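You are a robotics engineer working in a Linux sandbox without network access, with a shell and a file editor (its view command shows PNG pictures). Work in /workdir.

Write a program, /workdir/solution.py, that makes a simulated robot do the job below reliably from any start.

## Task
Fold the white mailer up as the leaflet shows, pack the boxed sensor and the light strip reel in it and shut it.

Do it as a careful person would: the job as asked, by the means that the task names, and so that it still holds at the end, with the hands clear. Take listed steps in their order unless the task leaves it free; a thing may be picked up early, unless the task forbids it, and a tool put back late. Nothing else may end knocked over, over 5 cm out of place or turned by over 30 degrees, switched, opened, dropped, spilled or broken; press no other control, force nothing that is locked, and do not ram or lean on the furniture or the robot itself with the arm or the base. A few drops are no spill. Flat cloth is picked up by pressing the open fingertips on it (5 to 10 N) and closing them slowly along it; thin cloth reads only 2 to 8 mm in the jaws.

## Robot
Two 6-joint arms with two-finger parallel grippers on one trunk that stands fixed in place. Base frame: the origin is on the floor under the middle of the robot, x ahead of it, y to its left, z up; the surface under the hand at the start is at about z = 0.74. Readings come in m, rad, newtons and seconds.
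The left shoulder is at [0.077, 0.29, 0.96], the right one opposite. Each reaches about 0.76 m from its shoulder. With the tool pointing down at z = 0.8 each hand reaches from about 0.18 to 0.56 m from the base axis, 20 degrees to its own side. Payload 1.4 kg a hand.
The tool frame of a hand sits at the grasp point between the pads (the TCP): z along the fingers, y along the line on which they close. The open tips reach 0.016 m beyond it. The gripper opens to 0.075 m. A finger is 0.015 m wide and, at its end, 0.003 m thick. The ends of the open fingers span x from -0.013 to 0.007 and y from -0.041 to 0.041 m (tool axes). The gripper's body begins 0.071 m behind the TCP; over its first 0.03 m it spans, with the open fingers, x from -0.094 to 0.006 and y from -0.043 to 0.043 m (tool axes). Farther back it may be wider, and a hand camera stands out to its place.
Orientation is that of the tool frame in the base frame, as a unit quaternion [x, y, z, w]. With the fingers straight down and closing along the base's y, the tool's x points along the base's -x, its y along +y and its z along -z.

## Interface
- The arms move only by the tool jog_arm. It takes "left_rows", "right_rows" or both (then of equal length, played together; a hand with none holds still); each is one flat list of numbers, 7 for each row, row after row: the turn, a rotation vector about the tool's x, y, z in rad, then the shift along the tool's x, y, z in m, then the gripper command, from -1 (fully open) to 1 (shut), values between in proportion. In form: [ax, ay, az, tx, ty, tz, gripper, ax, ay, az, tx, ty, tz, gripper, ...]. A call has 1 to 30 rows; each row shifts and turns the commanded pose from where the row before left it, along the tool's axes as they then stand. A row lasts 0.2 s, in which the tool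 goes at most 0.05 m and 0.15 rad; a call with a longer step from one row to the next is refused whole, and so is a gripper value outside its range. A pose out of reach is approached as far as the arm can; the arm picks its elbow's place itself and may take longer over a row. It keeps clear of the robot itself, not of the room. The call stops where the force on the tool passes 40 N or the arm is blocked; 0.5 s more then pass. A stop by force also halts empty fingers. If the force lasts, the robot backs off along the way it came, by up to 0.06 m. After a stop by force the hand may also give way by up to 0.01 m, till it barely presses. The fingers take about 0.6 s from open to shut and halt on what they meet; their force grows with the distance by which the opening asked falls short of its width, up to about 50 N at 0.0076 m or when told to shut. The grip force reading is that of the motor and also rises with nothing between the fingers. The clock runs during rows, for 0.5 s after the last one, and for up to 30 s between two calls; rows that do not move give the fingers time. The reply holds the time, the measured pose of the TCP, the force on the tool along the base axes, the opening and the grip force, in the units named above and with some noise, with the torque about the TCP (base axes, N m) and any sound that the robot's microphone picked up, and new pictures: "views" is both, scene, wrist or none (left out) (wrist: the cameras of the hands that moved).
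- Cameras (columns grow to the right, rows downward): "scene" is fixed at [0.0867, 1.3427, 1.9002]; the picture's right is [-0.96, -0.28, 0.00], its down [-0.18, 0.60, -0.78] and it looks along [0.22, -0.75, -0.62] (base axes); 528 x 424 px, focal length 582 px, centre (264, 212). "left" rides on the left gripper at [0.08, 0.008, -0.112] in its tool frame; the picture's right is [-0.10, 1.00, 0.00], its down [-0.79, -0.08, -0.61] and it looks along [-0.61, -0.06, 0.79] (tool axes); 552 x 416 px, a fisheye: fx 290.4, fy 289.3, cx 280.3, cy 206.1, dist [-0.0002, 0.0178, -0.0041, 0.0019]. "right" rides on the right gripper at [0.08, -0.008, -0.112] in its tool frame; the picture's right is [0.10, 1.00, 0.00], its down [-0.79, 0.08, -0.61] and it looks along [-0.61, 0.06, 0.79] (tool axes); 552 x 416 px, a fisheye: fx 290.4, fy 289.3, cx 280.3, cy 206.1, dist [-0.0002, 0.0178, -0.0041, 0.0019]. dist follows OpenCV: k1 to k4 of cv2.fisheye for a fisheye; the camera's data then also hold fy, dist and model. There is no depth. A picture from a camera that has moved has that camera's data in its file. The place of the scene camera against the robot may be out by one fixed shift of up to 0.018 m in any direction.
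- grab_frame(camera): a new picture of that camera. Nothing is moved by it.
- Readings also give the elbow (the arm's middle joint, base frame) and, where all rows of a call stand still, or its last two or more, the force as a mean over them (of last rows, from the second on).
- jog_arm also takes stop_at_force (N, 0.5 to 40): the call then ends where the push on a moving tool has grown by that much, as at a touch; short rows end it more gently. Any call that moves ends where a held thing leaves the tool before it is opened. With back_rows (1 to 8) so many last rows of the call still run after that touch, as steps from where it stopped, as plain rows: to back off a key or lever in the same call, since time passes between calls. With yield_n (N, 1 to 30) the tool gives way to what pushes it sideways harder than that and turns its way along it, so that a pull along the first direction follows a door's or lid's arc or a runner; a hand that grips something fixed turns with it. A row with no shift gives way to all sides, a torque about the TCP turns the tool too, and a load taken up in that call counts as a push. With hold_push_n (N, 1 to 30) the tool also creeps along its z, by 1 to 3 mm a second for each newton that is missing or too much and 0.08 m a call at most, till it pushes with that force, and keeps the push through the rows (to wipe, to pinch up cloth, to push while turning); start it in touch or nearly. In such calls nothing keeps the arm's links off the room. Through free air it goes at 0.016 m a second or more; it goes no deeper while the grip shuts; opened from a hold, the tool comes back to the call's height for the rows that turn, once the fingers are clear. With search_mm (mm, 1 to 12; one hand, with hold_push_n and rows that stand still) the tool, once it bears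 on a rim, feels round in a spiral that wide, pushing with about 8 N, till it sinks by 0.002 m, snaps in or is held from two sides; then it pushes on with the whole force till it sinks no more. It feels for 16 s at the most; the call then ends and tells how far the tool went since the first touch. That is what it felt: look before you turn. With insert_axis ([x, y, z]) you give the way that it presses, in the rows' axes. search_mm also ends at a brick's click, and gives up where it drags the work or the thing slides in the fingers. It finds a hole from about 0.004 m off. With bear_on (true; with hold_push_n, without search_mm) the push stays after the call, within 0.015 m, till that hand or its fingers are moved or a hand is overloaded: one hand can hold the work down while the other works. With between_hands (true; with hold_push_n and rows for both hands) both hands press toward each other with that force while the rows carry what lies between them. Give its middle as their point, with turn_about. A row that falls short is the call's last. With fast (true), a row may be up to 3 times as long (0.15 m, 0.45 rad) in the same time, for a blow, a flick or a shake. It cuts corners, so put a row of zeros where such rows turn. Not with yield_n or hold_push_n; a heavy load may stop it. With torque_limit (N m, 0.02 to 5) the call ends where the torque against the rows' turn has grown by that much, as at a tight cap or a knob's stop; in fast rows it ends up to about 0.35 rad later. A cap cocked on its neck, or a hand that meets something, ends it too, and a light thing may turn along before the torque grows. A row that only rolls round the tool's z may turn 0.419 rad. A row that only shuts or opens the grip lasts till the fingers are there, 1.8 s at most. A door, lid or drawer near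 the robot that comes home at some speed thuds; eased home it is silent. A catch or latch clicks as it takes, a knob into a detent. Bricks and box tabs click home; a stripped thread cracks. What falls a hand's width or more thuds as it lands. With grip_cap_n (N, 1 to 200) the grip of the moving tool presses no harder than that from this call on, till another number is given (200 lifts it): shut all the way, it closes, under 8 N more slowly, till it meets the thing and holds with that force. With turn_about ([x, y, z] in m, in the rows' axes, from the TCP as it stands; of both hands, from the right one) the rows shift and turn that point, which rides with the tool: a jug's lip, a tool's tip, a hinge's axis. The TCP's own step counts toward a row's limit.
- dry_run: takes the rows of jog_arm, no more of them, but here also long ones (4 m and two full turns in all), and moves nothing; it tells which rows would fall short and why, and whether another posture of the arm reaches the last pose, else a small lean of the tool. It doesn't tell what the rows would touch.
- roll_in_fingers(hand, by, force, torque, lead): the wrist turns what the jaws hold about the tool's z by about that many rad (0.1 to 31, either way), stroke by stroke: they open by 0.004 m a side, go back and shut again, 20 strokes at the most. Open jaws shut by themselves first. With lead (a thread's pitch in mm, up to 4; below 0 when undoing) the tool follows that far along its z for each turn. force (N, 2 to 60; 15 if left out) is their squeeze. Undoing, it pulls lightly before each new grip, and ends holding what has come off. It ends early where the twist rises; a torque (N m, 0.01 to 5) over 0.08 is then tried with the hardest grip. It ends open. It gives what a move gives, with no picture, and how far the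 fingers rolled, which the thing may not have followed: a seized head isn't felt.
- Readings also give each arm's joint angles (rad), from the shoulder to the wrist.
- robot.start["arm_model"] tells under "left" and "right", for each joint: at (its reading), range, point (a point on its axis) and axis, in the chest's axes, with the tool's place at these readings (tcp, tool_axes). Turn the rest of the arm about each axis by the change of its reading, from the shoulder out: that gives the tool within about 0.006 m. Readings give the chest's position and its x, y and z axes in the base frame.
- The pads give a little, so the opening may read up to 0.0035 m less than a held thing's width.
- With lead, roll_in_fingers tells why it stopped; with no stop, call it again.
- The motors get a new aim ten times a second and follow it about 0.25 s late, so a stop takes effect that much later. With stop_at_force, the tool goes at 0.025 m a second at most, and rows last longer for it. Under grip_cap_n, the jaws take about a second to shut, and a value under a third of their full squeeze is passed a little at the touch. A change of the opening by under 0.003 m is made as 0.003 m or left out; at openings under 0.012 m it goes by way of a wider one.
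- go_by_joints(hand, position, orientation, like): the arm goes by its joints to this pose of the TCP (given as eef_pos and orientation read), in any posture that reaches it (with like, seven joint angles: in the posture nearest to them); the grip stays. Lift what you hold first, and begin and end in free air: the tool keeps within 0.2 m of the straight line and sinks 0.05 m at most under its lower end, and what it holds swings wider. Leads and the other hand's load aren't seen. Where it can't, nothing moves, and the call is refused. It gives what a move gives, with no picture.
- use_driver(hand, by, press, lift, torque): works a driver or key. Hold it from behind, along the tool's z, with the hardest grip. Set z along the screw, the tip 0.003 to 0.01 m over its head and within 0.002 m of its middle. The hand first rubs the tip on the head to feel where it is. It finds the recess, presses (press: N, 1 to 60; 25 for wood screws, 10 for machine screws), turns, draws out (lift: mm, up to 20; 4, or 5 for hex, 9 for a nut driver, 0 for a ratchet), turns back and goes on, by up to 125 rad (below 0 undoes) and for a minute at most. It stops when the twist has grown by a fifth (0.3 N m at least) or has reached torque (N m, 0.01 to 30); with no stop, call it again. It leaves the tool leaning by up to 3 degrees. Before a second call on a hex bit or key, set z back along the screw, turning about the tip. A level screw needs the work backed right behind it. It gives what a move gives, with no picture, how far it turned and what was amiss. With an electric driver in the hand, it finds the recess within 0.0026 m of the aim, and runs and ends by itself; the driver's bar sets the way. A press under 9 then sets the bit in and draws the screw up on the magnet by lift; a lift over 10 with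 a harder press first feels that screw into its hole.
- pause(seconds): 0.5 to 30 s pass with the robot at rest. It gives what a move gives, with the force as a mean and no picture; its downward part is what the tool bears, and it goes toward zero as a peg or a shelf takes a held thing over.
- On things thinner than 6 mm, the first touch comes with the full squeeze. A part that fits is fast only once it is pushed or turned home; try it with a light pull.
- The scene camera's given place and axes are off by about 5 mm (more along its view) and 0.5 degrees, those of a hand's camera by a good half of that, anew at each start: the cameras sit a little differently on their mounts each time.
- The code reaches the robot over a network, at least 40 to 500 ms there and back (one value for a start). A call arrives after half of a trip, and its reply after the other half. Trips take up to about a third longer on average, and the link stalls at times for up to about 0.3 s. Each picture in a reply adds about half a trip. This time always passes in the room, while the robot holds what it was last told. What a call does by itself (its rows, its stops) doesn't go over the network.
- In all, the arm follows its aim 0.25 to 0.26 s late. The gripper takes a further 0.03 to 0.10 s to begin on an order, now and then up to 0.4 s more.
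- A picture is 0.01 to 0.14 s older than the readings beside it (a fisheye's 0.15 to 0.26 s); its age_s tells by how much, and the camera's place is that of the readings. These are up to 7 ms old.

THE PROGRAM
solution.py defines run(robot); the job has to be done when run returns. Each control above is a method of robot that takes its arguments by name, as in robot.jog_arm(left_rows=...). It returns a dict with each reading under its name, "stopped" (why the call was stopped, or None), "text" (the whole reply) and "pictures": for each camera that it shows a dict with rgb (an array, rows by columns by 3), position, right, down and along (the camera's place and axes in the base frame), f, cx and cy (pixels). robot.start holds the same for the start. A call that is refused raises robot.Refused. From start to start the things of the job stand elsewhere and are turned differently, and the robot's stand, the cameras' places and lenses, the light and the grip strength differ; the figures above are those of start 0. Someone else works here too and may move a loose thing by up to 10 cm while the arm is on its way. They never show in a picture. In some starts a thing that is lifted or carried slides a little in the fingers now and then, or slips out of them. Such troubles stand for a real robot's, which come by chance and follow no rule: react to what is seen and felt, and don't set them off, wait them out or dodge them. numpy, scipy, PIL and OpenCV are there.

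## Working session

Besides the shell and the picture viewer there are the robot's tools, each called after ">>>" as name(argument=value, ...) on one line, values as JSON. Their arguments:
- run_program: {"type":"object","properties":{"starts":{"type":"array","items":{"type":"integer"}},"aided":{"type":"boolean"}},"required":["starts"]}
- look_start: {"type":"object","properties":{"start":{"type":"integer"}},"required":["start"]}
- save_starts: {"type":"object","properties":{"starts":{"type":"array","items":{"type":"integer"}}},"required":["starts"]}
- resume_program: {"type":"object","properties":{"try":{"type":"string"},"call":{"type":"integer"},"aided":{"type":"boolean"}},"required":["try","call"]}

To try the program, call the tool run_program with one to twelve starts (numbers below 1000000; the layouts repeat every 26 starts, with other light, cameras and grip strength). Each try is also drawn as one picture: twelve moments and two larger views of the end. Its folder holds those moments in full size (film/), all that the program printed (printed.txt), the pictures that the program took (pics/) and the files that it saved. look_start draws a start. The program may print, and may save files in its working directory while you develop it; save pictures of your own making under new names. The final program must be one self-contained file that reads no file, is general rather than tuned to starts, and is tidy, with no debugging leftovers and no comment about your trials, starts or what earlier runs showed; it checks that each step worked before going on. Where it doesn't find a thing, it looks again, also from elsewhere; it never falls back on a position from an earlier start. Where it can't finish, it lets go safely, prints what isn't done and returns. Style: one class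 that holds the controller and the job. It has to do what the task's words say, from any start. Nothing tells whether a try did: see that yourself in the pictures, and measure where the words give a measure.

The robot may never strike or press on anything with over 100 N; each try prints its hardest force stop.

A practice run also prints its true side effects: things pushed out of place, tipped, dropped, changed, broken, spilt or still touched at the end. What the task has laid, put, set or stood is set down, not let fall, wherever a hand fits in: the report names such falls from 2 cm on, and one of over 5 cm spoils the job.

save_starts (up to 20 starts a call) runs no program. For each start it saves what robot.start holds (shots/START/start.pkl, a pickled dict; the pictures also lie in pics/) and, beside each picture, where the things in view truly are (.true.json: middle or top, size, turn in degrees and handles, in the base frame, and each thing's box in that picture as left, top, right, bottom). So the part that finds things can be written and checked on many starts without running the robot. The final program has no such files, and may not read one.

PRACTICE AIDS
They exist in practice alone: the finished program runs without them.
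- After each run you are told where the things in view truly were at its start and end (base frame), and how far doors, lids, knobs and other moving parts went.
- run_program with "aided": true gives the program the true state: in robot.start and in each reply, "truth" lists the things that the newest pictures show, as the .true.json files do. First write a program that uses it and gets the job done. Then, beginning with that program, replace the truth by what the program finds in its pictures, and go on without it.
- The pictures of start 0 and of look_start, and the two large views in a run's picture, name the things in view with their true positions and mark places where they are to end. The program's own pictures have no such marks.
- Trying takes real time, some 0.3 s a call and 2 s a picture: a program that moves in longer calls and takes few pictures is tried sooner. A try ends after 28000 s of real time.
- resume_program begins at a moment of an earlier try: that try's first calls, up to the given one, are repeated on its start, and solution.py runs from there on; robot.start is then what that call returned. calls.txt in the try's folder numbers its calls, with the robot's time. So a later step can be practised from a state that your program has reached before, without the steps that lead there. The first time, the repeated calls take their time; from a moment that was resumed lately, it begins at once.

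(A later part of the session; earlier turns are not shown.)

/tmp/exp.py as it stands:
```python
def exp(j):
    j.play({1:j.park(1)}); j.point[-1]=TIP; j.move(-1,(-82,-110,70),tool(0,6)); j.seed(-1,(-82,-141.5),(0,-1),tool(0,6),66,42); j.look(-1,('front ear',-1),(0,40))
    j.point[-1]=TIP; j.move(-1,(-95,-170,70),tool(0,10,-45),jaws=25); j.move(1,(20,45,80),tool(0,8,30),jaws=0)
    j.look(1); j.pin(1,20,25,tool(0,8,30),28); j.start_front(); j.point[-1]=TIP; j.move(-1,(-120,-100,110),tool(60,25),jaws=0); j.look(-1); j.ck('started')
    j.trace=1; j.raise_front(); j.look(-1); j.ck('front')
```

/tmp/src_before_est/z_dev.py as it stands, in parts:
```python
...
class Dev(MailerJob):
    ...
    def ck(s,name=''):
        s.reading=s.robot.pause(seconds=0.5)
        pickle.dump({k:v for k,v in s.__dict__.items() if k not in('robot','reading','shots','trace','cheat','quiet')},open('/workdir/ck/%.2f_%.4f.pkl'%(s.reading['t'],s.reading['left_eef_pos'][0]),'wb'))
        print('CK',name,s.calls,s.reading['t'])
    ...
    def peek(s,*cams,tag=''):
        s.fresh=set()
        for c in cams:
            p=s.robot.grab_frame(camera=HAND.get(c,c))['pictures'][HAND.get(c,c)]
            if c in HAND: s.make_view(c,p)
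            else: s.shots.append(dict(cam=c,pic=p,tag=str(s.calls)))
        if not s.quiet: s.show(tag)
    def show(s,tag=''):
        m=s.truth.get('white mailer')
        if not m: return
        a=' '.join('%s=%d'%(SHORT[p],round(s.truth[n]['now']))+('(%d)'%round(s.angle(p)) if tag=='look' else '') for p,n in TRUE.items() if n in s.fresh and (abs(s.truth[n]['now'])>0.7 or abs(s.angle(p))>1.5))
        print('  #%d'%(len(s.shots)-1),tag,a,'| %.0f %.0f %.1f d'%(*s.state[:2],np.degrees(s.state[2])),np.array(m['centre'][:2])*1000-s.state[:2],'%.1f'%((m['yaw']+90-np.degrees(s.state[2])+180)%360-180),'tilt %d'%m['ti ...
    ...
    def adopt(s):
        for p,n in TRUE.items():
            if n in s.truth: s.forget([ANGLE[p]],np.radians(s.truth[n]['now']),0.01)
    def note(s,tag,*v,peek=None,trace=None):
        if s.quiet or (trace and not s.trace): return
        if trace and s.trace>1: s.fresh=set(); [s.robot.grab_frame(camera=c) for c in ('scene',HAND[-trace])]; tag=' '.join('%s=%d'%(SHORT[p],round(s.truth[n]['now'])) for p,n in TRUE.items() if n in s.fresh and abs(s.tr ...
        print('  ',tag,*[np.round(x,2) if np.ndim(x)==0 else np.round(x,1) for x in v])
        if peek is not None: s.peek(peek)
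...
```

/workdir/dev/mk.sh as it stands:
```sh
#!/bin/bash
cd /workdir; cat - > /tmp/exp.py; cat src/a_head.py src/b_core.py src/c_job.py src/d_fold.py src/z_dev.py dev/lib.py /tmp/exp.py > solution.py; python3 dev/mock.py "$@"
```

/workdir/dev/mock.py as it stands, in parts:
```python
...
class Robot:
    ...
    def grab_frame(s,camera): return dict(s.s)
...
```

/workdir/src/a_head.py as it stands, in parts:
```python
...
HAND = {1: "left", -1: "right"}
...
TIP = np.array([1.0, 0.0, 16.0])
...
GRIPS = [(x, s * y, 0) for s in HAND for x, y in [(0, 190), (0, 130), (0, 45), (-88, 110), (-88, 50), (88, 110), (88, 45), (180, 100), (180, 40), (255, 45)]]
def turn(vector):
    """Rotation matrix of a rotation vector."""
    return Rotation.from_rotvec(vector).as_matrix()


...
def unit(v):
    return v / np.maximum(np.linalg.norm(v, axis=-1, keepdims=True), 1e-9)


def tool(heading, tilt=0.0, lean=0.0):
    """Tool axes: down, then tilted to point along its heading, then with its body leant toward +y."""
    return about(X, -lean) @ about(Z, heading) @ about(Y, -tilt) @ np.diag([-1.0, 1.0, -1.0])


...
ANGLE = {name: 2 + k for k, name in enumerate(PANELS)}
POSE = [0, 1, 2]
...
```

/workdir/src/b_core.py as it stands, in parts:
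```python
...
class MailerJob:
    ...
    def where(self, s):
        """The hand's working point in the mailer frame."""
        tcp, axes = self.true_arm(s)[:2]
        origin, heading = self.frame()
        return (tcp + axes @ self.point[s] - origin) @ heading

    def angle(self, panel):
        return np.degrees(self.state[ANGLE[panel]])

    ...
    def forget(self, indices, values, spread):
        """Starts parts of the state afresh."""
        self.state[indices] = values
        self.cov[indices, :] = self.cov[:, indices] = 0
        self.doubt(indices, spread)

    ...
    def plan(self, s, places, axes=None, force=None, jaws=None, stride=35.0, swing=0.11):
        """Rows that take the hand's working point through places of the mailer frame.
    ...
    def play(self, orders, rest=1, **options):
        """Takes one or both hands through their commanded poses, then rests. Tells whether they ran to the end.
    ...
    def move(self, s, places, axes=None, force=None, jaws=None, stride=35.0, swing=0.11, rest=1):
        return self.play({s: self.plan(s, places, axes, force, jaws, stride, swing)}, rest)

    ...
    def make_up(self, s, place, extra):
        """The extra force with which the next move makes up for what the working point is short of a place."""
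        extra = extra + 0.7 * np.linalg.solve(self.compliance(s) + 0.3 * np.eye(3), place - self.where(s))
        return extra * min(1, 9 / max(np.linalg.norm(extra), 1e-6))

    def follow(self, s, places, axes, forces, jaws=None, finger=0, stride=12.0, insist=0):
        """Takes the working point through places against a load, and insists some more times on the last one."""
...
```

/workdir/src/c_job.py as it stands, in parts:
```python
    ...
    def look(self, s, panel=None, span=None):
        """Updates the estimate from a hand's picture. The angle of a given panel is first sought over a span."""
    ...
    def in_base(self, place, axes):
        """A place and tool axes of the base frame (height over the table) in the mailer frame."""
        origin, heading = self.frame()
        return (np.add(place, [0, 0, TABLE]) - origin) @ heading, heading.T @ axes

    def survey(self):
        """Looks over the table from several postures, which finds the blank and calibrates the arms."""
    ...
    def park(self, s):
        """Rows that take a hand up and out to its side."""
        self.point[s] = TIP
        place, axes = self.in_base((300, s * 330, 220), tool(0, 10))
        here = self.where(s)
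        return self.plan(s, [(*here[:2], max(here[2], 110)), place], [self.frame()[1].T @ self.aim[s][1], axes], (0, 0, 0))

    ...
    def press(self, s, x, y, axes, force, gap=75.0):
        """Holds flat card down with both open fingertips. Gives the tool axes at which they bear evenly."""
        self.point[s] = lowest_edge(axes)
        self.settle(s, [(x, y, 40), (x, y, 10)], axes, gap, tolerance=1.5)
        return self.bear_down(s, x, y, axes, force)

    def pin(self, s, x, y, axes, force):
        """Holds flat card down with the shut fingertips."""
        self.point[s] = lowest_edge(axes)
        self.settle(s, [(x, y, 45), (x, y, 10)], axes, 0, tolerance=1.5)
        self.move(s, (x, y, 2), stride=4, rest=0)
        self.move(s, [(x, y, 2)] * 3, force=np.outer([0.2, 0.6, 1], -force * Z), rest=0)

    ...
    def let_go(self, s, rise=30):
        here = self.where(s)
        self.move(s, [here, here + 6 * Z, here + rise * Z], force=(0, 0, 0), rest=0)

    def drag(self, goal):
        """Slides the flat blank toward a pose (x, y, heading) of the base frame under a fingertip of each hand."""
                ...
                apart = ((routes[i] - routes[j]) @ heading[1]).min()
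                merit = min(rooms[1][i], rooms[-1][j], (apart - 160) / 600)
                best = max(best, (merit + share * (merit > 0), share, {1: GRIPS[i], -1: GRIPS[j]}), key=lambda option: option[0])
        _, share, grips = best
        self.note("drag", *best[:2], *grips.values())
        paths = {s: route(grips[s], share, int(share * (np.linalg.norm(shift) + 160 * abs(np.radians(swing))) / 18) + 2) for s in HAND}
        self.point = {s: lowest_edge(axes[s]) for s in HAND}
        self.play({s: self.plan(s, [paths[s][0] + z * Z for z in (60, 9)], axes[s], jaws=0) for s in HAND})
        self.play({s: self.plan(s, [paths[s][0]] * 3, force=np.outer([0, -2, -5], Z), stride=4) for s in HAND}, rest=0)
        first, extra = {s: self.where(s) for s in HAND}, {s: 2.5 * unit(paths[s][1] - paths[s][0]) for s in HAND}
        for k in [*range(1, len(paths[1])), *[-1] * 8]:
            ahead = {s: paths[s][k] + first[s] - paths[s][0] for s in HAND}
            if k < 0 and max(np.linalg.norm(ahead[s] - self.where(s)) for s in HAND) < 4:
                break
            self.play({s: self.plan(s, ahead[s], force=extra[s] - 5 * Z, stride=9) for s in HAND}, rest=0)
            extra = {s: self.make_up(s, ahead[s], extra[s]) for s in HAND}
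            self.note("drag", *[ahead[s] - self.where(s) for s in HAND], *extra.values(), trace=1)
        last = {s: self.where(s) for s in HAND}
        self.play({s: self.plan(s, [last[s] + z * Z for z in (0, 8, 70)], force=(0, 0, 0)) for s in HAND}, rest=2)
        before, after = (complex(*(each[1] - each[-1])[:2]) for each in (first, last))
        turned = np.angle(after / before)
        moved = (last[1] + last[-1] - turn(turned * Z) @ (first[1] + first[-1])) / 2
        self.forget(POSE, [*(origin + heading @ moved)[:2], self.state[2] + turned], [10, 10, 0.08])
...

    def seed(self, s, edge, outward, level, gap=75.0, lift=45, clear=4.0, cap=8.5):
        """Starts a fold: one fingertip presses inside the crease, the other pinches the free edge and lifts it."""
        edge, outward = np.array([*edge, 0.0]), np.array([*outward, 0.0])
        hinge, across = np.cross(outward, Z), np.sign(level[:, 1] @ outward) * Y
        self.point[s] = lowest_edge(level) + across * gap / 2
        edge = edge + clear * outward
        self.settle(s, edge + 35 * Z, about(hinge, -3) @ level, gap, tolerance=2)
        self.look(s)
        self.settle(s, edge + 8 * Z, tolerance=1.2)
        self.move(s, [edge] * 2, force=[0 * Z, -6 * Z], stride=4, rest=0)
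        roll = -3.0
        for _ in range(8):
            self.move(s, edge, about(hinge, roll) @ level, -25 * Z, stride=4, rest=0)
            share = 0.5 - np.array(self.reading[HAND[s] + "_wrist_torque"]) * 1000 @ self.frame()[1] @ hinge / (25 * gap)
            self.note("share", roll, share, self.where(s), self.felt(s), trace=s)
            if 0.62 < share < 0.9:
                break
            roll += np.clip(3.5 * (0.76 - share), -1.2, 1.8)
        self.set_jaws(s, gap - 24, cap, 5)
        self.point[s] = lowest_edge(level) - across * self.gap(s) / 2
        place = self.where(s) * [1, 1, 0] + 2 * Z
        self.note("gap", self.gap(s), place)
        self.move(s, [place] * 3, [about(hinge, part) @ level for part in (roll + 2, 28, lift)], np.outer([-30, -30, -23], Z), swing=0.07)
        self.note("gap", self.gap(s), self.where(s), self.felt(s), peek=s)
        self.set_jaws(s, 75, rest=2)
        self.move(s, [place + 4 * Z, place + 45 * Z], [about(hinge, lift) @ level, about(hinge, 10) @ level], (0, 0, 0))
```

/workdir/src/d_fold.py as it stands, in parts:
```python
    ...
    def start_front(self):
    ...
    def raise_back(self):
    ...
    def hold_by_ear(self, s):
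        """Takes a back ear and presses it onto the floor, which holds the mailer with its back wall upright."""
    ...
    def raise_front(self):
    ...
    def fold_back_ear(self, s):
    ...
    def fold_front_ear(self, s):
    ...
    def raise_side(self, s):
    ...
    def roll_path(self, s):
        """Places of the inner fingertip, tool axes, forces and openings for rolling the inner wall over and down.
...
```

>>> resume_program(try="063_start11", call=23, aided=true)

```text
start 11: the program ran to its end; ended at 122 s after 72 calls; force stops 0; side effects: kit mailer is still touched; picture: runs/067_start11/film.png
truly, at the start (base frame, m): white mailer middle [0.413, 0.002, 0.741], turned -74.0 degrees; boxed sensor middle [0.352, 0.436, 0.749], turned -175.0 degrees; white mailer inside top [0.417, 0.003, 0.743], turned -74.0 degrees; light strip reel middle [0.461, -0.386, 0.748], turned -156.0 degrees; white mailer right front ear middle [0.36, -0.132, 0.741], turned to -0.0 degrees (shut 90.0, open 0.0); white mailer right outer wall middle [0.447, -0.118, 0.741], turned to -0.0 degrees (shut 90.0, open 0.0); white mailer right wall top middle [0.456, -0.152, 0.741], turned to 0.0 degrees (shut 90.0, open 0.0); white mailer right inner wall middle [0.465, -0.185, 0.741], turned to 0.0 degrees (shut 90.0, open 0.0); white mailer left inner wall middle [0.361, 0.189, 0.741], turned to 0.0 degrees (shut 90.0, open 0.0); white mailer left wall top middle [0.37, 0.156, 0.741], turned to 0.0 degrees (shut 90.0, open 0.0); white mailer front wall middle [0.329, -0.021, 0.741], turned to 0.0 degrees (shut 90.0, open 0.0); white mailer left outer wall middle [0.379, 0.123, 0.741], turned to -0.0 degrees (shut 90.0, open 0.0); white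 mailer left front ear middle [0.299, 0.09, 0.741], turned to -0.0 degrees (shut 90.0, open 0.0); white mailer left back ear middle [0.466, 0.136, 0.741], turned to 0.0 degrees (shut 90.0, open 0.0); white mailer right back ear middle [0.527, -0.085, 0.741], turned to 0.0 degrees (shut 90.0, open 0.0); white mailer back wall middle [0.498, 0.026, 0.741], turned to -0.0 degrees (shut 90.0, open 0.0)
truly, at the end (base frame, m): white mailer middle [0.415, 0.0, 0.741], turned -81.0 degrees; boxed sensor middle [0.352, 0.436, 0.749], turned -175.0 degrees; white mailer inside top [0.419, 0.0, 0.743], turned -81.0 degrees; light strip reel middle [0.461, -0.386, 0.748], turned -156.0 degrees; white mailer back wall middle [0.503, 0.013, 0.742], turned to 0.0 degrees (shut 90.0, open 0.0); white mailer front wall middle [0.359, -0.009, 0.773], turned to 89.5 degrees (shut 90.0, open 0.0); white mailer left outer wall middle [0.396, 0.123, 0.741], turned to 0.0 degrees (shut 90.0, open 0.0); white mailer left back ear middle [0.484, 0.127, 0.742], turned to 1.3 degrees (shut 90.0, open 0.0); white mailer left front ear middle [0.327, 0.097, 0.772], turned to -37.9 degrees (shut 90.0, open 0.0); white mailer left wall top middle [0.391, 0.158, 0.742], turned to 0.1 degrees (shut 90.0, open 0.0); white mailer right front ear middle [0.361, -0.12, 0.772], turned to -37.9 degrees (shut 90.0, open 0.0); white mailer lid middle [0.588, 0.026, 0.742], turned to -0.0 degrees (shut 90.0, open 0.0); white mailer right outer wall middle [0.434, -0.124, 0.741], turned to -0.0 degrees (shut 90.0, open 0.0); white mailer right back ear middle [0.519, -0.101, 0.742], turned to 0.0 degrees (shut 90.0, open 0.0); white mailer left inner wall middle [0.386, 0.192, 0.742], turned to 0.0 degrees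 (shut 90.0, open 0.0); white mailer left lid wing middle [0.572, 0.13, 0.742], turned to 1.4 degrees (shut 90.0, open 0.0)
truly, parts that move: white mailer right front ear turns from 90 (shut) to 0 (open) degrees: -0 at the start, -74.6 to 45.3 on the way, -37.9 at the end; white mailer right outer wall turns from 90 (shut) to 0 (open) degrees: -0 at the start, -7.6 to -0 on the way, -0 at the end; white mailer right wall top turns from 90 (shut) to 0 (open) degrees: 0 at the start, 0 to 6 on the way, 0.6 at the end; white mailer right inner wall turns from 90 (shut) to 0 (open) degrees: 0 at the start, 0 to 0 on the way, 0 at the end; white mailer left inner wall turns from 90 (shut) to 0 (open) degrees: 0 at the start, 0 to 0 on the way, 0 at the end; white mailer left wall top turns from 90 (shut) to 0 (open) degrees: 0 at the start, 0 to 0.1 on the way, 0.1 at the end; white mailer front wall turns from 90 (shut) to 0 (open) degrees: 0 at the start, 0 to 160.1 on the way, 89.5 at the end; white mailer left outer wall turns from 90 (shut) to 0 (open) degrees: -0 at the start, -0 to 1.9 on the way, 0 at the end
  #0 look  | 409 2 4.4 d [-1.  -3.9] -0.4 
   gap 59.2 [-83.8 -82.4   2. ]
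   gap 48.4 [-86.1 -84.2  -1.8] [-1.7 -2.9 23.4]
  #1  Rfe=45 | 409 2 4.4 d [-1.  -3.9] 0.6 
  #2 look Rfe=14(16) | 406 5 4.3 d [ 0.8 -4. ] -0.3 
  #3 look Rfe=14(14) | 406 1 4.5 d [0.9 0. ] -0.5 
   land 0.73 [-0.1 -3.2 10.9] 1.55
   hover [ -96.5 -153.3    0.3] [ 1.2 -1.2 -2.4]
   gap 2.3 [-95.1 -98.6  12.7]
   peak [ -56.7 -106.9   36.6]
  #4  F=58 B=1 Rfe=30 | 406 1 4.5 d [ 3.9 -1. ] 1.5 tilt 1
  #5 look F=27(27) Rfe=22(22) | 410 2 6.2 d [ 0.2 -1.9] -0.2 
CK started 72 95.3
   follow [-110.8  -48.4   21.8] [ -9.7   0.1 -11. ] [6.1 0.  1.3]
   follow [-103.   -48.4   32. ] [-5.7 -0.1 -4.9] [ 6.6  1.7 -3.6]
   follow [-91.8 -48.4  41.6] [ 5.8 -0.   3.7] [ 5.7  2.3 -4.7]
   follow [-78.7 -48.4  48.1] [ 4.4 -0.2 -0.1] [ 5.6  1.8 -3.6]
   follow [-63.7 -52.7  50.9] [-13.5  -5.5  -2.4] [ 6.4  1.9 -5.3]
   follow [-49.4 -55.   50.7] [ 1.4 -7.1  1. ] [ 4.7  1.  -5. ]
   follow [-36.1 -55.   46.9] [15.4 -6.9 -3.4] [ 4.2 -0.1 -5.2]
   follow [-25.7 -55.   40.6] [14.6 -5.3 -0.4] [ 7.3 -0.9 -9.4]
   follow [-19.4 -55.   34.6] [17.6 -4.7 -5. ] [  8.8  -1.7 -12.2]
   follow [-15.1 -55.   29.2] [5.3 2.8 9.2] [ 11.3  -2.2 -18.3]
   follow [-12.5 -55.   24.7] [6.7 2.9 6.6] [ 11.4  -2.4 -19.9]
   follow [-11.  -55.   21.6] [7.5 3.1 5.4] [ 11.3  -2.5 -21.1]
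   peak [-18.4 -58.1  16.2]
  #6  F=160 Lfe=-75 Lbe=1 Rfe=-75 | 410 2 6.2 d [ 5.2 -1.9] 2.8 
   follow [-16.1 -55.   30.6] [ 4.3 -1.4  2.2] [ 0.5  0.  -0.9]
   follow [-30.  -55.   43.6] [3.6 1.4 1.8] [ 1.1 -0.4 -0. ]
   follow [-49.4 -55.   50.7] [-6.6 -1.2 -3. ] [ 1.5 -0.3  0.6]
   follow [-72.  -50.1  49.7] [-4.9 -1.4 -4.2] [ 1.1 -0.3  0.7]
  #7 look F=90(91) Lfe=-38(-39) Lbe=1(0) Lw=1(0) Rfe=-38(-30) | 413 4 9.1 d [ 1.9 -3.7] -0.1 
CK front 95 122.0
```

```bash
cd /workdir; cat > dev/lib.py <<'E'
def seta(j,**k):
    for p,n in SHORT.items():
        if n in k: j.state[ANGLE[p]]=np.radians(k[n])
def cheatpose(j):
    j.robot.grab_frame(camera='scene'); m=j.truth['white mailer']; j.state[:3]=m['centre'][0]*1000,m['centre'][1]*1000+3,np.radians(m['yaw']+90); j.adopt()
def roll(j,s):
    P,A,F,G=j.roll_path(s); j.point[s]=TIP
    j.move(s,[(-5,s*250,j.where(s)[2]),P[0]-50*A[0][:,2],P[0]],A[0],jaws=0)
    j.follow(s,P[1:],A[1:],F[1:],G[1:],finger=-s); j.peek(s,-s)
def prep(j):
    assert j.survey(); j.show('survey'); j.drag((402,0,0))
    j.point={1:TIP,-1:TIP}; j.play({s:j.plan(s,*j.in_base((330,s*170,250),tool(0,20)),jaws=75) for s in HAND},rest=2); j.look(1); j.look(-1); j.ck('dragged')
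def front(j):
    j.play({1:j.park(1)}); j.point[-1]=TIP; j.move(-1,(-82,-110,70),tool(0,6)); j.seed(-1,(-82,-141.5),(0,-1),tool(0,6),66,42); j.look(-1,('front ear',-1),(0,40))
    j.point[-1]=TIP; j.move(-1,(-95,-170,70),tool(0,10,-45),jaws=25); j.move(1,(20,45,80),tool(0,8,30),jaws=0)
    j.look(1); j.pin(1,20,25,tool(0,8,30),28); j.start_front(); j.point[-1]=TIP; j.move(-1,(-120,-100,110),tool(60,25),jaws=0); j.look(-1)
    j.raise_front(); j.look(-1); j.ck('front')
def seeds(j):
    j.let_go(1,80); j.play({1:j.park(1)}); j.point[-1]=TIP; j.move(-1,(0,-190,90),tool(0,0)); j.seed(-1,(0,-223.5),(0,-1),tool(0,0)); j.look(-1,('inner',-1),(0,40))
    j.play({-1:j.park(-1),1:j.plan(1,(0,190,90),tool(0,0))}); j.seed(1,(0,223.5),(0,1),tool(0,0)); j.look(1,('inner',1),(0,40))
    j.point[1]=TIP; j.move(1,(170,100,70),tool(0,40)); j.seed(1,(176,136),(0,1),tool(0,40),66,44); j.look(1,('wing',1),(0,40))
def back(j):
    j.point[1]=TIP; j.play({1:j.plan(1,(185,170,90),tool(0,25,45),jaws=0),-1:j.plan(-1,(-10,-20,100),tool(0,18))})
    j.look(-1); j.press(-1,-10,-10,tool(0,18),20); j.raise_back(); j.point[1]=TIP
    j.play({1:j.plan(1,(-10,190,130),tool(0,12,32),jaws=0),-1:j.plan(-1,(0,-200,150),tool(0,10,-30),jaws=0)}); j.look(1); j.look(-1); j.ck('back')
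def ears(j):
    j.pin(1,-15,149,tool(0,12,32),26)
    j.fold_back_ear(-1); assert j.look(-1); j.fold_front_ear(-1); assert j.look(-1); j.ck('rfe')
    j.let_go(1,80); j.move(-1,(-15,-150,110),tool(0,12,-32),jaws=0); j.pin(-1,-15,-149,tool(0,12,-32),26); j.look(1)
    j.fold_back_ear(1); assert j.look(1); j.fold_front_ear(1); j.look(1); j.ck('ears')
def side1(j):
    j.let_go(-1,70); j.move(-1,(-5,-240,100),tool(0,15,-45)); j.move(1,(-10,90,140),tool(0,20)); j.look(1)
    j.hold_by_ear(1); j.look(-1); j.raise_side(-1); j.look(-1); j.ck('raised')
E
dev/mk.sh ck122.0 <<E
def exp(j):
    seeds(j); j.ck('seeds'); back(j)
    ears(j)
E
```

```text
2:seeds/seed l ik=5
2:raise_back/shovel l Lw=1
2:back/raise_back l Lw=1
3:ears/fold_back_ear r ik=-21 cmdik=-10 Rbe=4 Rw=1
3:ears/fold_front_ear r Rw=1 LID=2
3:ears/fold_back_ear l Lbe=4 Lw=0
3:ears/fold_front_ear l Lw=0 LID=2
mock t=217
```

```bash
cd /workdir; sed -i 's/force=np.outer(\[0, -2, -5\], Z), stride=4) for s in HAND}/force=np.outer([0, -0.4, -1], self.P * Z), stride=4) for s in HAND}/; s/force=extra\[s\] - 5 \* Z, stride=9/force=extra[s] - self.P * Z, stride=9/; s/{s: 2.5 \* unit(paths/{s: 0.5 * self.P * unit(paths/' src/c_job.py
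dev/mk.sh ck122.0 <<E
def exp(j):
    GRIPS[:]=[(0,190,0),(0,-190,0)]
    j.let_go(1,80); j.play({1:j.plan(1,(0,190,120),tool(0,10)),-1:j.plan(-1,(-40,-190,130),tool(0,10))}); j.trace=1
    for j.P,goal in ((10,(398,0,0)),(5,(410,0,0.12)),(10,(398,0,0))):
        j.drag(goal); j.play({s:j.plan(s,*j.in_base((330,s*170,220),tool(0,20))) for s in HAND},rest=2); j.look(1); j.quiet=True; j.look(-1); j.quiet=False
    j.ck('squared')
E
```

```text
mock t=40
```

>>> resume_program(try="067_start11", call=95, aided=true)

```text
start 11: the program ran to its end; ended at 174 s after 44 calls; force stops 0; side effects: none; picture: runs/068_start11/film.png
truly, at the start (base frame, m): white mailer middle [0.413, 0.002, 0.741], turned -74.0 degrees; boxed sensor middle [0.352, 0.436, 0.749], turned -175.0 degrees; white mailer inside top [0.417, 0.003, 0.743], turned -74.0 degrees; light strip reel middle [0.461, -0.386, 0.748], turned -156.0 degrees; white mailer right front ear middle [0.36, -0.132, 0.741], turned to -0.0 degrees (shut 90.0, open 0.0); white mailer right outer wall middle [0.447, -0.118, 0.741], turned to -0.0 degrees (shut 90.0, open 0.0); white mailer right wall top middle [0.456, -0.152, 0.741], turned to 0.0 degrees (shut 90.0, open 0.0); white mailer right inner wall middle [0.465, -0.185, 0.741], turned to 0.0 degrees (shut 90.0, open 0.0); white mailer left inner wall middle [0.361, 0.189, 0.741], turned to 0.0 degrees (shut 90.0, open 0.0); white mailer left wall top middle [0.37, 0.156, 0.741], turned to 0.0 degrees (shut 90.0, open 0.0); white mailer front wall middle [0.329, -0.021, 0.741], turned to 0.0 degrees (shut 90.0, open 0.0); white mailer left outer wall middle [0.379, 0.123, 0.741], turned to -0.0 degrees (shut 90.0, open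 0.0); white mailer left front ear middle [0.299, 0.09, 0.741], turned to -0.0 degrees (shut 90.0, open 0.0); white mailer left back ear middle [0.466, 0.136, 0.741], turned to 0.0 degrees (shut 90.0, open 0.0); white mailer right back ear middle [0.527, -0.085, 0.741], turned to 0.0 degrees (shut 90.0, open 0.0); white mailer back wall middle [0.498, 0.026, 0.741], turned to -0.0 degrees (shut 90.0, open 0.0)
truly, at the end (base frame, m): white mailer middle [0.403, -0.003, 0.742], turned -89.0 degrees; boxed sensor middle [0.352, 0.436, 0.749], turned -175.0 degrees; white mailer inside top [0.407, -0.003, 0.743], turned -89.0 degrees; light strip reel middle [0.461, -0.386, 0.748], turned -156.0 degrees; white mailer right front ear middle [0.332, -0.114, 0.771], turned to -37.8 degrees (shut 90.0, open 0.0); white mailer left front ear middle [0.33, 0.106, 0.771], turned to -37.9 degrees (shut 90.0, open 0.0); white mailer left wall top middle [0.402, 0.156, 0.742], turned to -0.1 degrees (shut 90.0, open 0.0); white mailer left inner wall middle [0.401, 0.191, 0.742], turned to 0.1 degrees (shut 90.0, open 0.0); white mailer right wall top middle [0.404, -0.163, 0.742], turned to -0.1 degrees (shut 90.0, open 0.0); white mailer right inner wall middle [0.405, -0.198, 0.742], turned to 0.1 degrees (shut 90.0, open 0.0); white mailer left outer wall middle [0.402, 0.122, 0.742], turned to 0.0 degrees (shut 90.0, open 0.0); white mailer right outer wall middle [0.404, -0.128, 0.742], turned to 0.0 degrees (shut 90.0, open 0.0); white mailer front wall middle [0.346, -0.004, 0.773], turned to 89.1 degrees (shut 90.0, open 0.0); white mailer left back ear middle [0.489, 0.112, 0.742], turned to 1.3 degrees (shut 90.0, open 0.0); white mailer right back ear middle [0.491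, -0.118, 0.742], turned to 0.0 degrees (shut 90.0, open 0.0); white mailer back wall middle [0.491, -0.003, 0.742], turned to -0.0 degrees (shut 90.0, open 0.0)
truly, parts that move: white mailer right front ear turns from 90 (shut) to 0 (open) degrees: -0 at the start, -74.6 to 45.3 on the way, -37.8 at the end; white mailer right outer wall turns from 90 (shut) to 0 (open) degrees: -0 at the start, -7.6 to -0 on the way, 0 at the end; white mailer right wall top turns from 90 (shut) to 0 (open) degrees: 0 at the start, -0.1 to 6 on the way, -0.1 at the end; white mailer right inner wall turns from 90 (shut) to 0 (open) degrees: 0 at the start, 0 to 0.1 on the way, 0.1 at the end; white mailer left inner wall turns from 90 (shut) to 0 (open) degrees: 0 at the start, 0 to 0.1 on the way, 0.1 at the end; white mailer left wall top turns from 90 (shut) to 0 (open) degrees: 0 at the start, -0.1 to 0.1 on the way, -0.1 at the end; white mailer front wall turns from 90 (shut) to 0 (open) degrees: 0 at the start, 0 to 160.1 on the way, 89.1 at the end; white mailer left outer wall turns from 90 (shut) to 0 (open) degrees: -0 at the start, -0 to 1.9 on the way, 0 at the end
   drag 1.36 1 [  0 190   0] [   0 -190    0]
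   drag [-3.   1.   0.1] [-0.8 -0.6  0.3] [ 4.7 -0.6  0.3] [-5.1 -0.1  0.2]
   drag [-8.5  2.5 -0.1] [ 7.6 -0.6  0.1] [ 4.  -0.4  0.8] [-4.5 -0.2 -0.2]
   drag [-6.8  1.4  0.1] [ 4.8 -0.6  0.6] [ 3.4 -0.3  1.3] [-4.2 -0.3 -0.2]
   drag [-6.6  1.4  0. ] [ 4.6 -0.7  0.7] [ 2.9 -0.2  1.8] [-3.8 -0.4 -0.2]
   drag [-6.4  1.3  0. ] [ 4.5 -0.5  0.8] [ 2.4 -0.1  2.2] [-3.5 -0.5 -0.1]
   drag [-6.2  1.3  0. ] [ 4.3 -0.5  0.8] [ 1.9 -0.   2.6] [-3.2 -0.6 -0. ]
   drag [-6.3  1.5 -0.1] [ 4.4 -0.5  0.6] [1.3 0.1 3. ] [-2.9 -0.7 -0. ]
   drag [-6.1  1.3 -0.1] [ 4.  -0.5  0.6] [0.8 0.2 3.3] [-2.6 -0.8 -0. ]
   drag [-6.   1.4 -0.1] [ 3.8 -0.4  0.5] [0.3 0.3 3.7] [-2.4 -0.8 -0. ]
   drag [-5.9  1.4 -0.1] [ 3.4 -0.2  0.5] [-0.1  0.4  4. ] [-2.1 -0.9 -0. ]
   drag [-5.6  1.3 -0. ] [ 2.7 -0.3  0.6] [-0.6  0.5  4.4] [-1.9 -0.9  0. ]
   expected [399.3  -0.4] -1.21
  #0 look F=89(90) Lfe=-38(-38) Lbe=1(1) Rfe=-38(-38) | 404 -2 1.5 d [ 2.2 -2.3] -0.5 
   drag 1.36 1 [  0 190   0] [   0 -190    0]
   drag [ 2.2 -0.9  0.3] [-1.7 -0.8 -0.2] [-2.3 -0.1 -0. ] [ 2.4 -0.   0. ]
   drag [ 1.2 -0.7  0.3] [-3.1 -1.4 -0.3] [-2.3 -0.2  0. ] [ 2.1 -0.2  0.2]
   expected [411.    1.1] 7.49
  #2 look F=89(90) Lfe=-38(-38) Lbe=1(1) Rfe=-38(-38) | 407 -1 5.1 d [ 1.1 -1.9] -0.1 
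   drag 1.36 1 [  0 190   0] [   0 -190    0]
   drag [-4.8  0.5  0.2] [1.9 0.4 0.6] [4.6 0.1 0.4] [-4.9  0.2  0.1]
   drag [-7.5  1.4  0.2] [5.3 0.4 0.5] [4.  0.3 1. ] [-4.5  0.2 -0. ]
   drag [-7.4  1.3  0.2] [5.2 0.4 0.7] [3.3 0.4 1.6] [-4.1  0.2 -0.1]
   drag [-7.2  1.2  0.2] [5.1 0.4 0.7] [2.7 0.5 2.1] [-3.8  0.2 -0.1]
   drag [-7.1  1.2  0.1] [4.9 0.3 0.7] [2.1 0.6 2.6] [-3.4  0.2 -0.1]
   drag [-6.8  1.2  0.1] [4.7 0.3 0.7] [1.6 0.7 3.1] [-3.1  0.2 -0.1]
   drag [-6.7  1.   0. ] [4.7 0.4 0.5] [1.  0.7 3.6] [-2.7  0.3 -0.2]
   drag [-6.5  1.   0. ] [4.4 0.4 0.5] [0.5 0.8 4. ] [-2.4  0.3 -0.3]
   drag [-6.4  1.   0. ] [4.  0.2 0.5] [-0.   0.9  4.4] [-2.1  0.3 -0.3]
   drag [-6.1  1.1  0.1] [3.5 0.1 0.5] [-0.5  1.   4.8] [-1.9  0.3 -0.3]
   expected [399.2  -0.5] -1.41
  #4 look F=89(90) Lfe=-38(-38) Lbe=1(1) Rfe=-38(-38) | 402 -1 0.9 d [ 1.4 -1.8] 0.1 
CK squared 139 174.1
```

```bash
cd /workdir; python3 - <<'E'
s=open('src/c_job.py').read()
a=s.index("        self.play({s: self.plan(s, [paths[s][0]] * 3"); b=s.index("    def seed(self")
s=s[:a]+'''        self.play({s: self.plan(s, [paths[s][0]] * 3, force=np.outer([0, -3, -9], Z), stride=4) for s in HAND}, rest=0)
        first, extra = {s: self.where(s) for s in HAND}, {s: 4.5 * unit(paths[s][1] - paths[s][0]) for s in HAND}
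        beyond = {s: 5 * unit(paths[s][-1] - paths[s][-2]) for s in HAND}
        for k in [*range(1, len(paths[1])), *[-1] * 6]:
            ahead = {s: paths[s][k] + first[s] - paths[s][0] + beyond[s] * (k < 0) for s in HAND}
            if k < 0 and max((ahead[s] - self.where(s)) @ unit(beyond[s]) for s in HAND) < 2:
                break
            self.play({s: self.plan(s, ahead[s], force=extra[s] - 9 * Z, stride=9) for s in HAND}, rest=0)
            extra = {s: self.make_up(s, ahead[s], extra[s]) for s in HAND}
        last = {s: self.where(s) for s in HAND}
        self.play({s: self.plan(s, [last[s] + z * Z for z in (0, 8, 70)], force=(0, 0, 0)) for s in HAND}, rest=2)
        last = {s: last[s] - 1.4 * beyond[s] for s in HAND}
        before, after = (complex(*(each[1] - each[-1])[:2]) for each in (first, last))
        turned = np.angle(after / before)
        moved = (last[1] + last[-1] - turn(turned * Z) @ (first[1] + first[-1])) / 2
        self.forget(POSE, [*(origin + heading @ moved)[:2], self.state[2] + turned], [10, 10, 0.08])
        self.note("expected", self.state[:2], np.degrees(self.state[2]))

'''+s[b:]
open('src/c_job.py','w').write(s)
E
sed -i 's/    j.let_go(1,80); j.play({1:j.park(1)}); j.point\[-1\]=TIP; j.move(-1,(0,-190,90)/    j.play({1:j.park(1)}); j.point[-1]=TIP; j.move(-1,(0,-190,90)/' dev/lib.py
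dev/mk.sh ck174.1 <<E
def exp(j):
    seeds(j); j.ck('seeds'); back(j)
    ears(j)
E
```

```text
2:raise_back/shovel l Lw=1
2:back/raise_back l Lw=1
3:ears/fold_back_ear r Rbe=4 Rw=1
3:ears/fold_front_ear r Rw=1 LID=2
3:ears/fold_back_ear l Lbe=4 Lw=0
3:ears/fold_front_ear l Lw=0 LID=2
mock t=211
```

>>> resume_program(try="068_start11", call=139, aided=true)

```text
start 11: the program ran to its end; ended at 444 s after 194 calls; force stops 0; side effects: kit mailer right side is still touched; picture: runs/069_start11/film.png
truly, at the start (base frame, m): white mailer middle [0.413, 0.002, 0.741], turned -74.0 degrees; boxed sensor middle [0.352, 0.436, 0.749], turned -175.0 degrees; white mailer inside top [0.417, 0.003, 0.743], turned -74.0 degrees; light strip reel middle [0.461, -0.386, 0.748], turned -156.0 degrees; white mailer right front ear middle [0.36, -0.132, 0.741], turned to -0.0 degrees (shut 90.0, open 0.0); white mailer right outer wall middle [0.447, -0.118, 0.741], turned to -0.0 degrees (shut 90.0, open 0.0); white mailer right wall top middle [0.456, -0.152, 0.741], turned to 0.0 degrees (shut 90.0, open 0.0); white mailer right inner wall middle [0.465, -0.185, 0.741], turned to 0.0 degrees (shut 90.0, open 0.0); white mailer left inner wall middle [0.361, 0.189, 0.741], turned to 0.0 degrees (shut 90.0, open 0.0); white mailer left wall top middle [0.37, 0.156, 0.741], turned to 0.0 degrees (shut 90.0, open 0.0); white mailer front wall middle [0.329, -0.021, 0.741], turned to 0.0 degrees (shut 90.0, open 0.0); white mailer left outer wall middle [0.379, 0.123, 0.741], turned to -0.0 degrees (shut 90.0, open 0.0); white mailer left front ear middle [0.299, 0.09, 0.741], turned to -0.0 degrees (shut 90.0, open 0.0); white mailer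 left back ear middle [0.466, 0.136, 0.741], turned to 0.0 degrees (shut 90.0, open 0.0); white mailer right back ear middle [0.527, -0.085, 0.741], turned to 0.0 degrees (shut 90.0, open 0.0); white mailer back wall middle [0.498, 0.026, 0.741], turned to -0.0 degrees (shut 90.0, open 0.0)
truly, at the end (base frame, m): white mailer middle [0.375, -0.007, 0.742], turned -90.0 degrees; boxed sensor middle [0.352, 0.436, 0.749], turned -175.0 degrees; white mailer inside top [0.379, -0.007, 0.743], turned -90.0 degrees; light strip reel middle [0.461, -0.386, 0.748], turned -156.0 degrees; white mailer right wall top middle [0.374, -0.167, 0.742], turned to 1.7 degrees (shut 90.0, open 0.0); white mailer right inner wall middle [0.374, -0.199, 0.753], turned to 19.1 degrees (shut 90.0, open 0.0); white mailer right outer wall middle [0.374, -0.132, 0.741], turned to -0.1 degrees (shut 90.0, open 0.0); white mailer right front ear middle [0.343, -0.099, 0.772], turned to 85.1 degrees (shut 90.0, open 0.0); white mailer right back ear middle [0.423, -0.102, 0.78], turned to 78.1 degrees (shut 90.0, open 0.0); white mailer left front ear middle [0.344, 0.085, 0.772], turned to 85.9 degrees (shut 90.0, open 0.0); white mailer left back ear middle [0.424, 0.09, 0.779], turned to 72.9 degrees (shut 90.0, open 0.0); white mailer left lid wing middle [0.483, 0.097, 0.848], turned to 6.7 degrees (shut 90.0, open 0.0); white mailer left outer wall middle [0.375, 0.118, 0.742], turned to 0.1 degrees (shut 90.0, open 0.0); white mailer front wall middle [0.318, -0.007, 0.773], turned to 90.2 degrees (shut 90.0, open 0.0); white mailer left wall top middle [0.376, 0.153, 0.742], turned to 1.1 degrees (shut 90.0, open 0.0); white mailer left inner wall middle [0.376, 0.185, 0.753],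 turned to 19.5 degrees (shut 90.0, open 0.0)
truly, parts that move: white mailer right front ear turns from 90 (shut) to 0 (open) degrees: -0 at the start, -37.9 to 156.1 on the way, 85.1 at the end; white mailer right outer wall turns from 90 (shut) to 0 (open) degrees: -0 at the start, -1.3 to 3.6 on the way, -0.1 at the end; white mailer right wall top turns from 90 (shut) to 0 (open) degrees: 0 at the start, -0.1 to 8 on the way, 1.7 at the end; white mailer right inner wall turns from 90 (shut) to 0 (open) degrees: 0 at the start, 0 to 44.9 on the way, 19.1 at the end; white mailer left inner wall turns from 90 (shut) to 0 (open) degrees: 0 at the start, 0 to 47.6 on the way, 19.5 at the end; white mailer left wall top turns from 90 (shut) to 0 (open) degrees: 0 at the start, -0.1 to 3 on the way, 1.1 at the end; white mailer front wall turns from 90 (shut) to 0 (open) degrees: 0 at the start, 0 to 92.3 on the way, 90.2 at the end; white mailer left outer wall turns from 90 (shut) to 0 (open) degrees: -0 at the start, -0.1 to 2.3 on the way, 0.1 at the end
) Lbe=1(1) Lw=1(1) Rfe=-38(-38) Ri=19(19) | 404 3 0.7 d [-0.3 -2.2] -0.7 
   gap 70.9 [ -0.6 152.1   2. ]
   gap 60.7 [ -2.1 153.3  -5. ] [-1.1  4.3 21.9]
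  #4  F=89 Lfe=-38 Lbe=1 Lt=3 Li=48 Lw=1 Rfe=-38 Ri=19 | 404 3 0.7 d [-0.3 -3.2] -0.7 
  #5 look F=89(90) Lfe=-38(-37) Lbe=1(1) Li=20(21) Lw=1(1) Rfe=-38(-38) Ri=19(19) | 405 1 1.1 d [-0.2 -2.1] -1.1 
  #6 look F=89(89) Lfe=-38(-38) Lbe=1(1) Li=20(20) Lw=1(1) | 407 -0 0.8 d [-1.9 -0.7] -0.8 
   gap 63.5 [165.3  77.7   2. ]
   gap 49.9 [169.2  78.7  -8. ] [-0.1  2.6 21.8]
  #7  F=89 Lfe=-38 Lbe=1 Li=20 Lw=46 | 407 -0 0.8 d [-1.9 -0.7] -0.8 
  #8 look F=89(89) Lfe=-38(-38) Lbe=1(1) Li=20(20) Lw=17(16) | 402 -3 0.7 d [-2.4 -1.7] 0.3 
CK seeds 197 262.7
  #9 look F=89(89) Lfe=-38(-38) Lbe=1(1) Li=20(20) Lw=17(17) Rfe=-38(-38) Ri=19(19) | 402 -0 0.2 d [-1.9 -4.7] 0.8 
   land 1.32 [-3.5  2.1  9.4] 1.77
   hover [186.  148.1   1.9] [-0.8  0.3 -0.8]
   peak
  #10  F=89 B=137 LID=11 Lfe=-38 Lbe=-3 Lw=-3 Rfe=-38 Rbe=-4 Ri=19 | 402 -0 0.2 d [-6.9 -5.7] 0.8 
  #11 look F=89(90) B=77(78) Lfe=-38(-38) Lbe=-1(1) Li=20(20) Lw=7(10) Rfe=-38(-38) Rbe=-1(0) Ri=19(19) | 397 -1 2.2 d [-2.4 -5. ] -1.2 
  #12 look F=89(90) B=77(77) Lfe=-38(-38) Lbe=-1(-1) Li=20(20) Lw=7(7) Rfe=-38(-38) Rbe=-1(-1) Ri=19(19) | 397 -1 1.4 d [-1.6 -5.4] -0.4 
CK back 254 336.4
   peak
  #13  F=89 B=62 Lfe=-38 Lbe=-1 Lt=2 Li=20 Rfe=-38 Rbe=153 | 397 -1 1.4 d [-5.6 -6.4] -1.4 
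  #14 LOOKFAIL F=89 B=62 Lfe=-38 Lbe=-1 Lt=2 Li=20 Lw=7 Rfe=-38 Rbe=78 Ri=19 | 397 -1 1.4 d [-5.6 -6.4] -1.4 
   again True [392.1  -1.5] -0.1
   gap 2.2
   peak
  #16  F=89 B=63 Lfe=-38 Lbe=-1 Lt=1 Li=20 Rfe=156 Rbe=78 Ri=19 | 392 -2 -0.1 d [-10.1  -7.5] -2.9 
  #17 look F=90(91) B=63(62) Lfe=-38(-38) Lbe=-1(-1) Lt=2(2) Li=20(20) Rfe=85(86) Rbe=78(78) Ro=0(2) | 382 -5 -3.0 d [ 1.3 -3.9] 0.0 
CK rfe 291 386.3
  #18 look F=90(90) B=63(63) Lfe=-38(-38) Lbe=-1(-1) Lt=1(2) Li=20(20) Lw=7(7) Rfe=85(85) Rbe=78(78) Ri=19(19) | 384 -5 -2.5 d [-1.2 -3.6] -0.5 
   peak
  #19  F=90 B=60 Lfe=-38 Lbe=144 Lt=1 Lw=7 Rfe=85 Rbe=78 Ri=19 | 384 -5 -2.5 d [-1.2 -3.6] -0.5 
  #20 look F=90(91) B=62(62) Lfe=-38(-38) Lbe=73(74) Lt=1(1) Li=20(20) Lw=7(7) Rfe=85(85) Rbe=78(78) Ri=19(19) | 381 -6 -2.7 d [ 1.5 -3.1] -0.3 
   gap 2.2
   peak
  #21  F=87 B=63 Lfe=157 Lbe=73 Lt=1 Li=20 Rfe=85 Rbe=78 Ro=-1 Rt=1 Ri=19 | 381 -6 -2.7 d [-6.5 -1.1] 2.7 
  #22 look F=90(91) B=63(62) Lfe=86(87) Lbe=73(73) Lt=1(1) Lw=7(7) Rfe=85(85) Rbe=78(78) Rt=2(1) Ri=19(19) | 376 -5 0.4 d [-1.3 -2. ] -0.4 
CK ears 333 443.5
```

```bash
cd /workdir; cat >> dev/lib.py <<'E'
def square(j,y=135,x=400):
    GRIPS[:]=[(0,y,0),(0,-y,0)]
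    j.drag((x,0,0)); j.point={1:TIP,-1:TIP}; j.play({s:j.plan(s,(-30,s*170,190),tool(0,15,s*10)) for s in HAND},rest=2); j.look(1); j.look(-1)
def side1(j):
    j.play({-1:j.plan(-1,(-5,-240,100),tool(0,15,-45)),1:j.plan(1,(-10,90,140),tool(0,20))}); j.look(1)
    j.hold_by_ear(1); j.look(-1); j.raise_side(-1); j.look(-1); j.ck('raised')
E
dev/mk.sh ck443.5 <<E
def exp(j):
    j.let_go(-1,80); j.play({s:j.plan(s,(0,s*150,110),tool(0,10,s*10)) for s in HAND}); square(j); side1(j)
    j.trace=2; roll(j,-1); j.ck('rolled')
E
```

```text
2:square/drag l Lw=1 LID=1
2:square/drag r Rw=1 LID=1
2:raise_side/shovel r Ri=0
2:side1/raise_side r Rw=2 TUCK=2 LID=2
3:roll r Ri=1 Rw=1 Rt=3 LID=1 TUCK=2
mock t=60
```

>>> resume_program(try="069_start11", call=333, aided=true)

```text
start 11: the program ran to its end; ended at 509 s after 79 calls; force stops 0; side effects: kit mailer left back ear is still touched; kit mailer right inner is still touched; picture: runs/070_start11/film.png
truly, at the start (base frame, m): white mailer middle [0.413, 0.002, 0.741], turned -74.0 degrees; boxed sensor middle [0.352, 0.436, 0.749], turned -175.0 degrees; white mailer inside top [0.417, 0.003, 0.743], turned -74.0 degrees; light strip reel middle [0.461, -0.386, 0.748], turned -156.0 degrees; white mailer right front ear middle [0.36, -0.132, 0.741], turned to -0.0 degrees (shut 90.0, open 0.0); white mailer right outer wall middle [0.447, -0.118, 0.741], turned to -0.0 degrees (shut 90.0, open 0.0); white mailer right wall top middle [0.456, -0.152, 0.741], turned to 0.0 degrees (shut 90.0, open 0.0); white mailer right inner wall middle [0.465, -0.185, 0.741], turned to 0.0 degrees (shut 90.0, open 0.0); white mailer left inner wall middle [0.361, 0.189, 0.741], turned to 0.0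 degrees (shut 90.0, open 0.0); white mailer left wall top middle [0.37, 0.156, 0.741], turned to 0.0 degrees (shut 90.0, open 0.0); white mailer front wall middle [0.329, -0.021, 0.741], turned to 0.0 degrees (shut 90.0, open 0.0); white mailer left outer wall middle [0.379, 0.123, 0.741], turned to -0.0 degrees (shut 90.0, open 0.0); white mailer left front ear middle [0.299, 0.09, 0.741], turned to -0.0 degrees (shut 90.0, open 0.0); white mailer left back ear middle [0.466, 0.136, 0.741], turned to 0.0 degrees (shut 90.0, open 0.0); white mailer right back ear middle [0.527, -0.085, 0.741], turned to 0.0 degrees (shut 90.0, open 0.0); white mailer back wall middle [0.498, 0.026, 0.741], turned to -0.0 degrees (shut 90.0, open 0.0)
truly, at the end (base frame, m): white mailer middle [0.395, -0.003, 0.742], turned -95.0 degrees; boxed sensor middle [0.352, 0.436, 0.749], turned -175.0 degrees; white mailer inside top [0.399, -0.003, 0.743], turned -95.0 degrees; light strip reel middle [0.461, -0.386, 0.748], turned -156.0 degrees; white mailer right inner wall middle [0.389, -0.074, 0.779], turned to 63.6 degrees (shut 90.0, open 0.0); white mailer right outer wall middle [0.387, -0.097, 0.773], turned to 88.4 degrees (shut 90.0, open 0.0); white mailer right front ear middle [0.355, -0.09, 0.773], turned to 89.3 degrees (shut 90.0, open 0.0); white mailer right wall top middle [0.387, -0.094, 0.805], turned to 84.6 degrees (shut 90.0, open 0.0); white mailer left back ear middle [0.438, 0.081, 0.774], turned to 96.3 degrees (shut 90.0, open 0.0); white mailer right back ear middle [0.422, -0.096, 0.774], turned to 89.2 degrees (shut 90.0, open 0.0); white mailer left front ear middle [0.37, 0.092, 0.773], turned to 85.6 degrees (shut 90.0, open 0.0); white mailer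 left outer wall middle [0.406, 0.122, 0.742], turned to 0.8 degrees (shut 90.0, open 0.0); white mailer left lid wing middle [0.472, 0.096, 0.859], turned to 6.7 degrees (shut 90.0, open 0.0); white mailer left wall top middle [0.409, 0.156, 0.742], turned to 1.0 degrees (shut 90.0, open 0.0); white mailer front wall middle [0.338, 0.002, 0.773], turned to 87.6 degrees (shut 90.0, open 0.0); white mailer back wall middle [0.455, -0.008, 0.773], turned to 83.0 degrees (shut 90.0, open 0.0)
truly, parts that move: white mailer right front ear turns from 90 (shut) to 0 (open) degrees: -0 at the start, -37.8 to 156.1 on the way, 89.3 at the end; white mailer right outer wall turns from 90 (shut) to 0 (open) degrees: -0 at the start, -1.3 to 90.4 on the way, 88.4 at the end; white mailer right wall top turns from 90 (shut) to 0 (open) degrees: 0 at the start, -0.1 to 85.1 on the way, 84.6 at the end; white mailer right inner wall turns from 90 (shut) to 0 (open) degrees: 0 at the start, 0 to 65.9 on the way, 63.6 at the end; white mailer left inner wall turns from 90 (shut) to 0 (open) degrees: 0 at the start, 0 to 47.6 on the way, 19.5 at the end; white mailer left wall top turns from 90 (shut) to 0 (open) degrees: 0 at the start, -0.1 to 3 on the way, 1 at the end; white mailer front wall turns from 90 (shut) to 0 (open) degrees: 0 at the start, 0 to 92.3 on the way, 87.6 at the end; white mailer left outer wall turns from 90 (shut) to 0 (open) degrees: -0 at the start, -0.1 to 2.3 on the way, 0.8 at the end
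   drag 1.18 1 [  0 135   0] [   0 -135    0]
   expected [399.1  -0.2] 0.73
  #0 look F=90(91) B=63(63) Lfe=86(86) Lbe=73(73) Lt=1(1) Li=20(19) Lw=7(7) Rfe=85(85) Rbe=78(78) Rt=1(2) Ri=19(19) | 402 0 -0.1 d [-1.8 -1.5] 0.1 
  #1 look F=90(91) B=63(63) Lfe=86(86) Lbe=73(73) Lt=1(1) Li=20(20) Lw=7(7) Rfe=85(85) Rbe=78(79) Rt=1(1) Ri=19(19) | 403 3 -0.2 d [-3. -4.] 0.2 
  #2 look F=90(91) B=63(63) Lfe=86(86) Lbe=73(73) Lt=1(1) Li=20(19) Lw=7(7) Rt=1(1) Ri=19(19) | 402 -0 -0.1 d [-2.2 -0.6] 0.1 
   gap 2.3
  #3 look F=90(90) B=81(87) Lfe=86(86) Lbe=93(88) Lt=1(1) Li=20(19) Lw=7(7) Rt=1(2) Ri=19(20) | 399 -4 -1.8 d [-4.3 -2.6] -0.2 
   land -0.75 [-1.2 -2.3 10.9] 0.97
   hover [  -6.2 -234.     0.2] [ 1.9 -0.8 -2.2]
   peak
  #4  F=88 B=82 Lfe=86 Lbe=96 Lo=1 Lt=1 Lw=7 Rfe=89 Rbe=88 Ro=85 Rt=2 Ri=20 | 399 -5 -1.8 d [-4.3  1.6] -2.2 
  #5 look F=88(89) B=82(81) Lfe=86(86) Lbe=96(93) Lo=1(0) Lt=1(1) Li=20(20) Lw=7(7) Rt=1(1) Ri=21(22) | 393 1 -3.9 d [ 2.4 -4. ] -0.1 
CK raised 372 490.7
   Rbe=83 Ro=60 [  -5.  -136.2   74. ] [ 1.4 -2.7 -7. ] [0.  2.  0.3]
   Rbe=86 Ro=75 [  -5.  -114.5   83. ] [-0.6 -3.  -4.4] [ 0.2  2.  -1.4]
   Rfe=90 Rbe=90 Ro=90 Rt=4 Ri=26 [ -5.  -88.8  85.4] [ 1.8 -2.2 -1.8] [ 0.1  1.2 -2.7]
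   Rfe=90 Rbe=90 Ro=90 Rt=10 Ri=34 [ -5.  -84.6  83.2] [ 1.2 -0.   1.5] [ 0.3  3.2 -5.4]
   Rfe=90 Rbe=90 Ro=90 Rt=19 Ri=44 [ -5.  -81.   80.9] [1.3 0.2 3.1] [ 0.3  4.5 -9.2]
   Rfe=89 Rbe=89 Ro=86 Rt=56 Ri=45 [ -5.  -76.5  76.3] [1.9 2.2 7.1] [  0.2   2.  -11.9]
   Rfe=89 Rbe=89 Ro=87 Rt=77 Ri=52 [ -5.  -73.7  70.6] [ 0.9  9.5 11.7] [ -0.1  -2.3 -12.2]
   Rfe=89 Rbe=89 Ro=88 Rt=84 Ri=55 [ -5.  -72.8  64.3] [ 1.7  7.4 11.1] [ -0.4  -1.9 -11.3]
   Rfe=89 Rbe=89 Ro=88 Rt=84 Ri=57 [ -5.  -73.8  58.2] [1.6 4.1 7. ] [ -0.7  -1.5 -10.2]
   Rfe=89 Rbe=89 Ro=87 Rt=79 Ri=44 [ -5.  -64.2  51.5] [ 3.2  0.6 -2.7] [-0.9 -1.5 -1.1]
   Rfe=89 Rbe=89 Ro=89 Rt=80 Ri=47 [ -5.  -58.5  39.4] [ 0.1 -3.6 -5.9] [-0.2 -0.4 -0.5]
   Rfe=89 Rbe=89 Ro=88 Rt=85 Ri=66 [ -5.  -64.7  29.2] [ 1.  -1.9 -3.4] [ 0.3 -0.1 -0.9]
  #7  F=88 B=83 Lfe=86 Lbe=96 Lo=1 Lt=1 Lw=7 Rfe=89 Rbe=89 Ro=88 Rt=84 Ri=64 | 393 1 -3.9 d [ 2.4 -4. ] -1.1 
CK rolled 412 509.4
```

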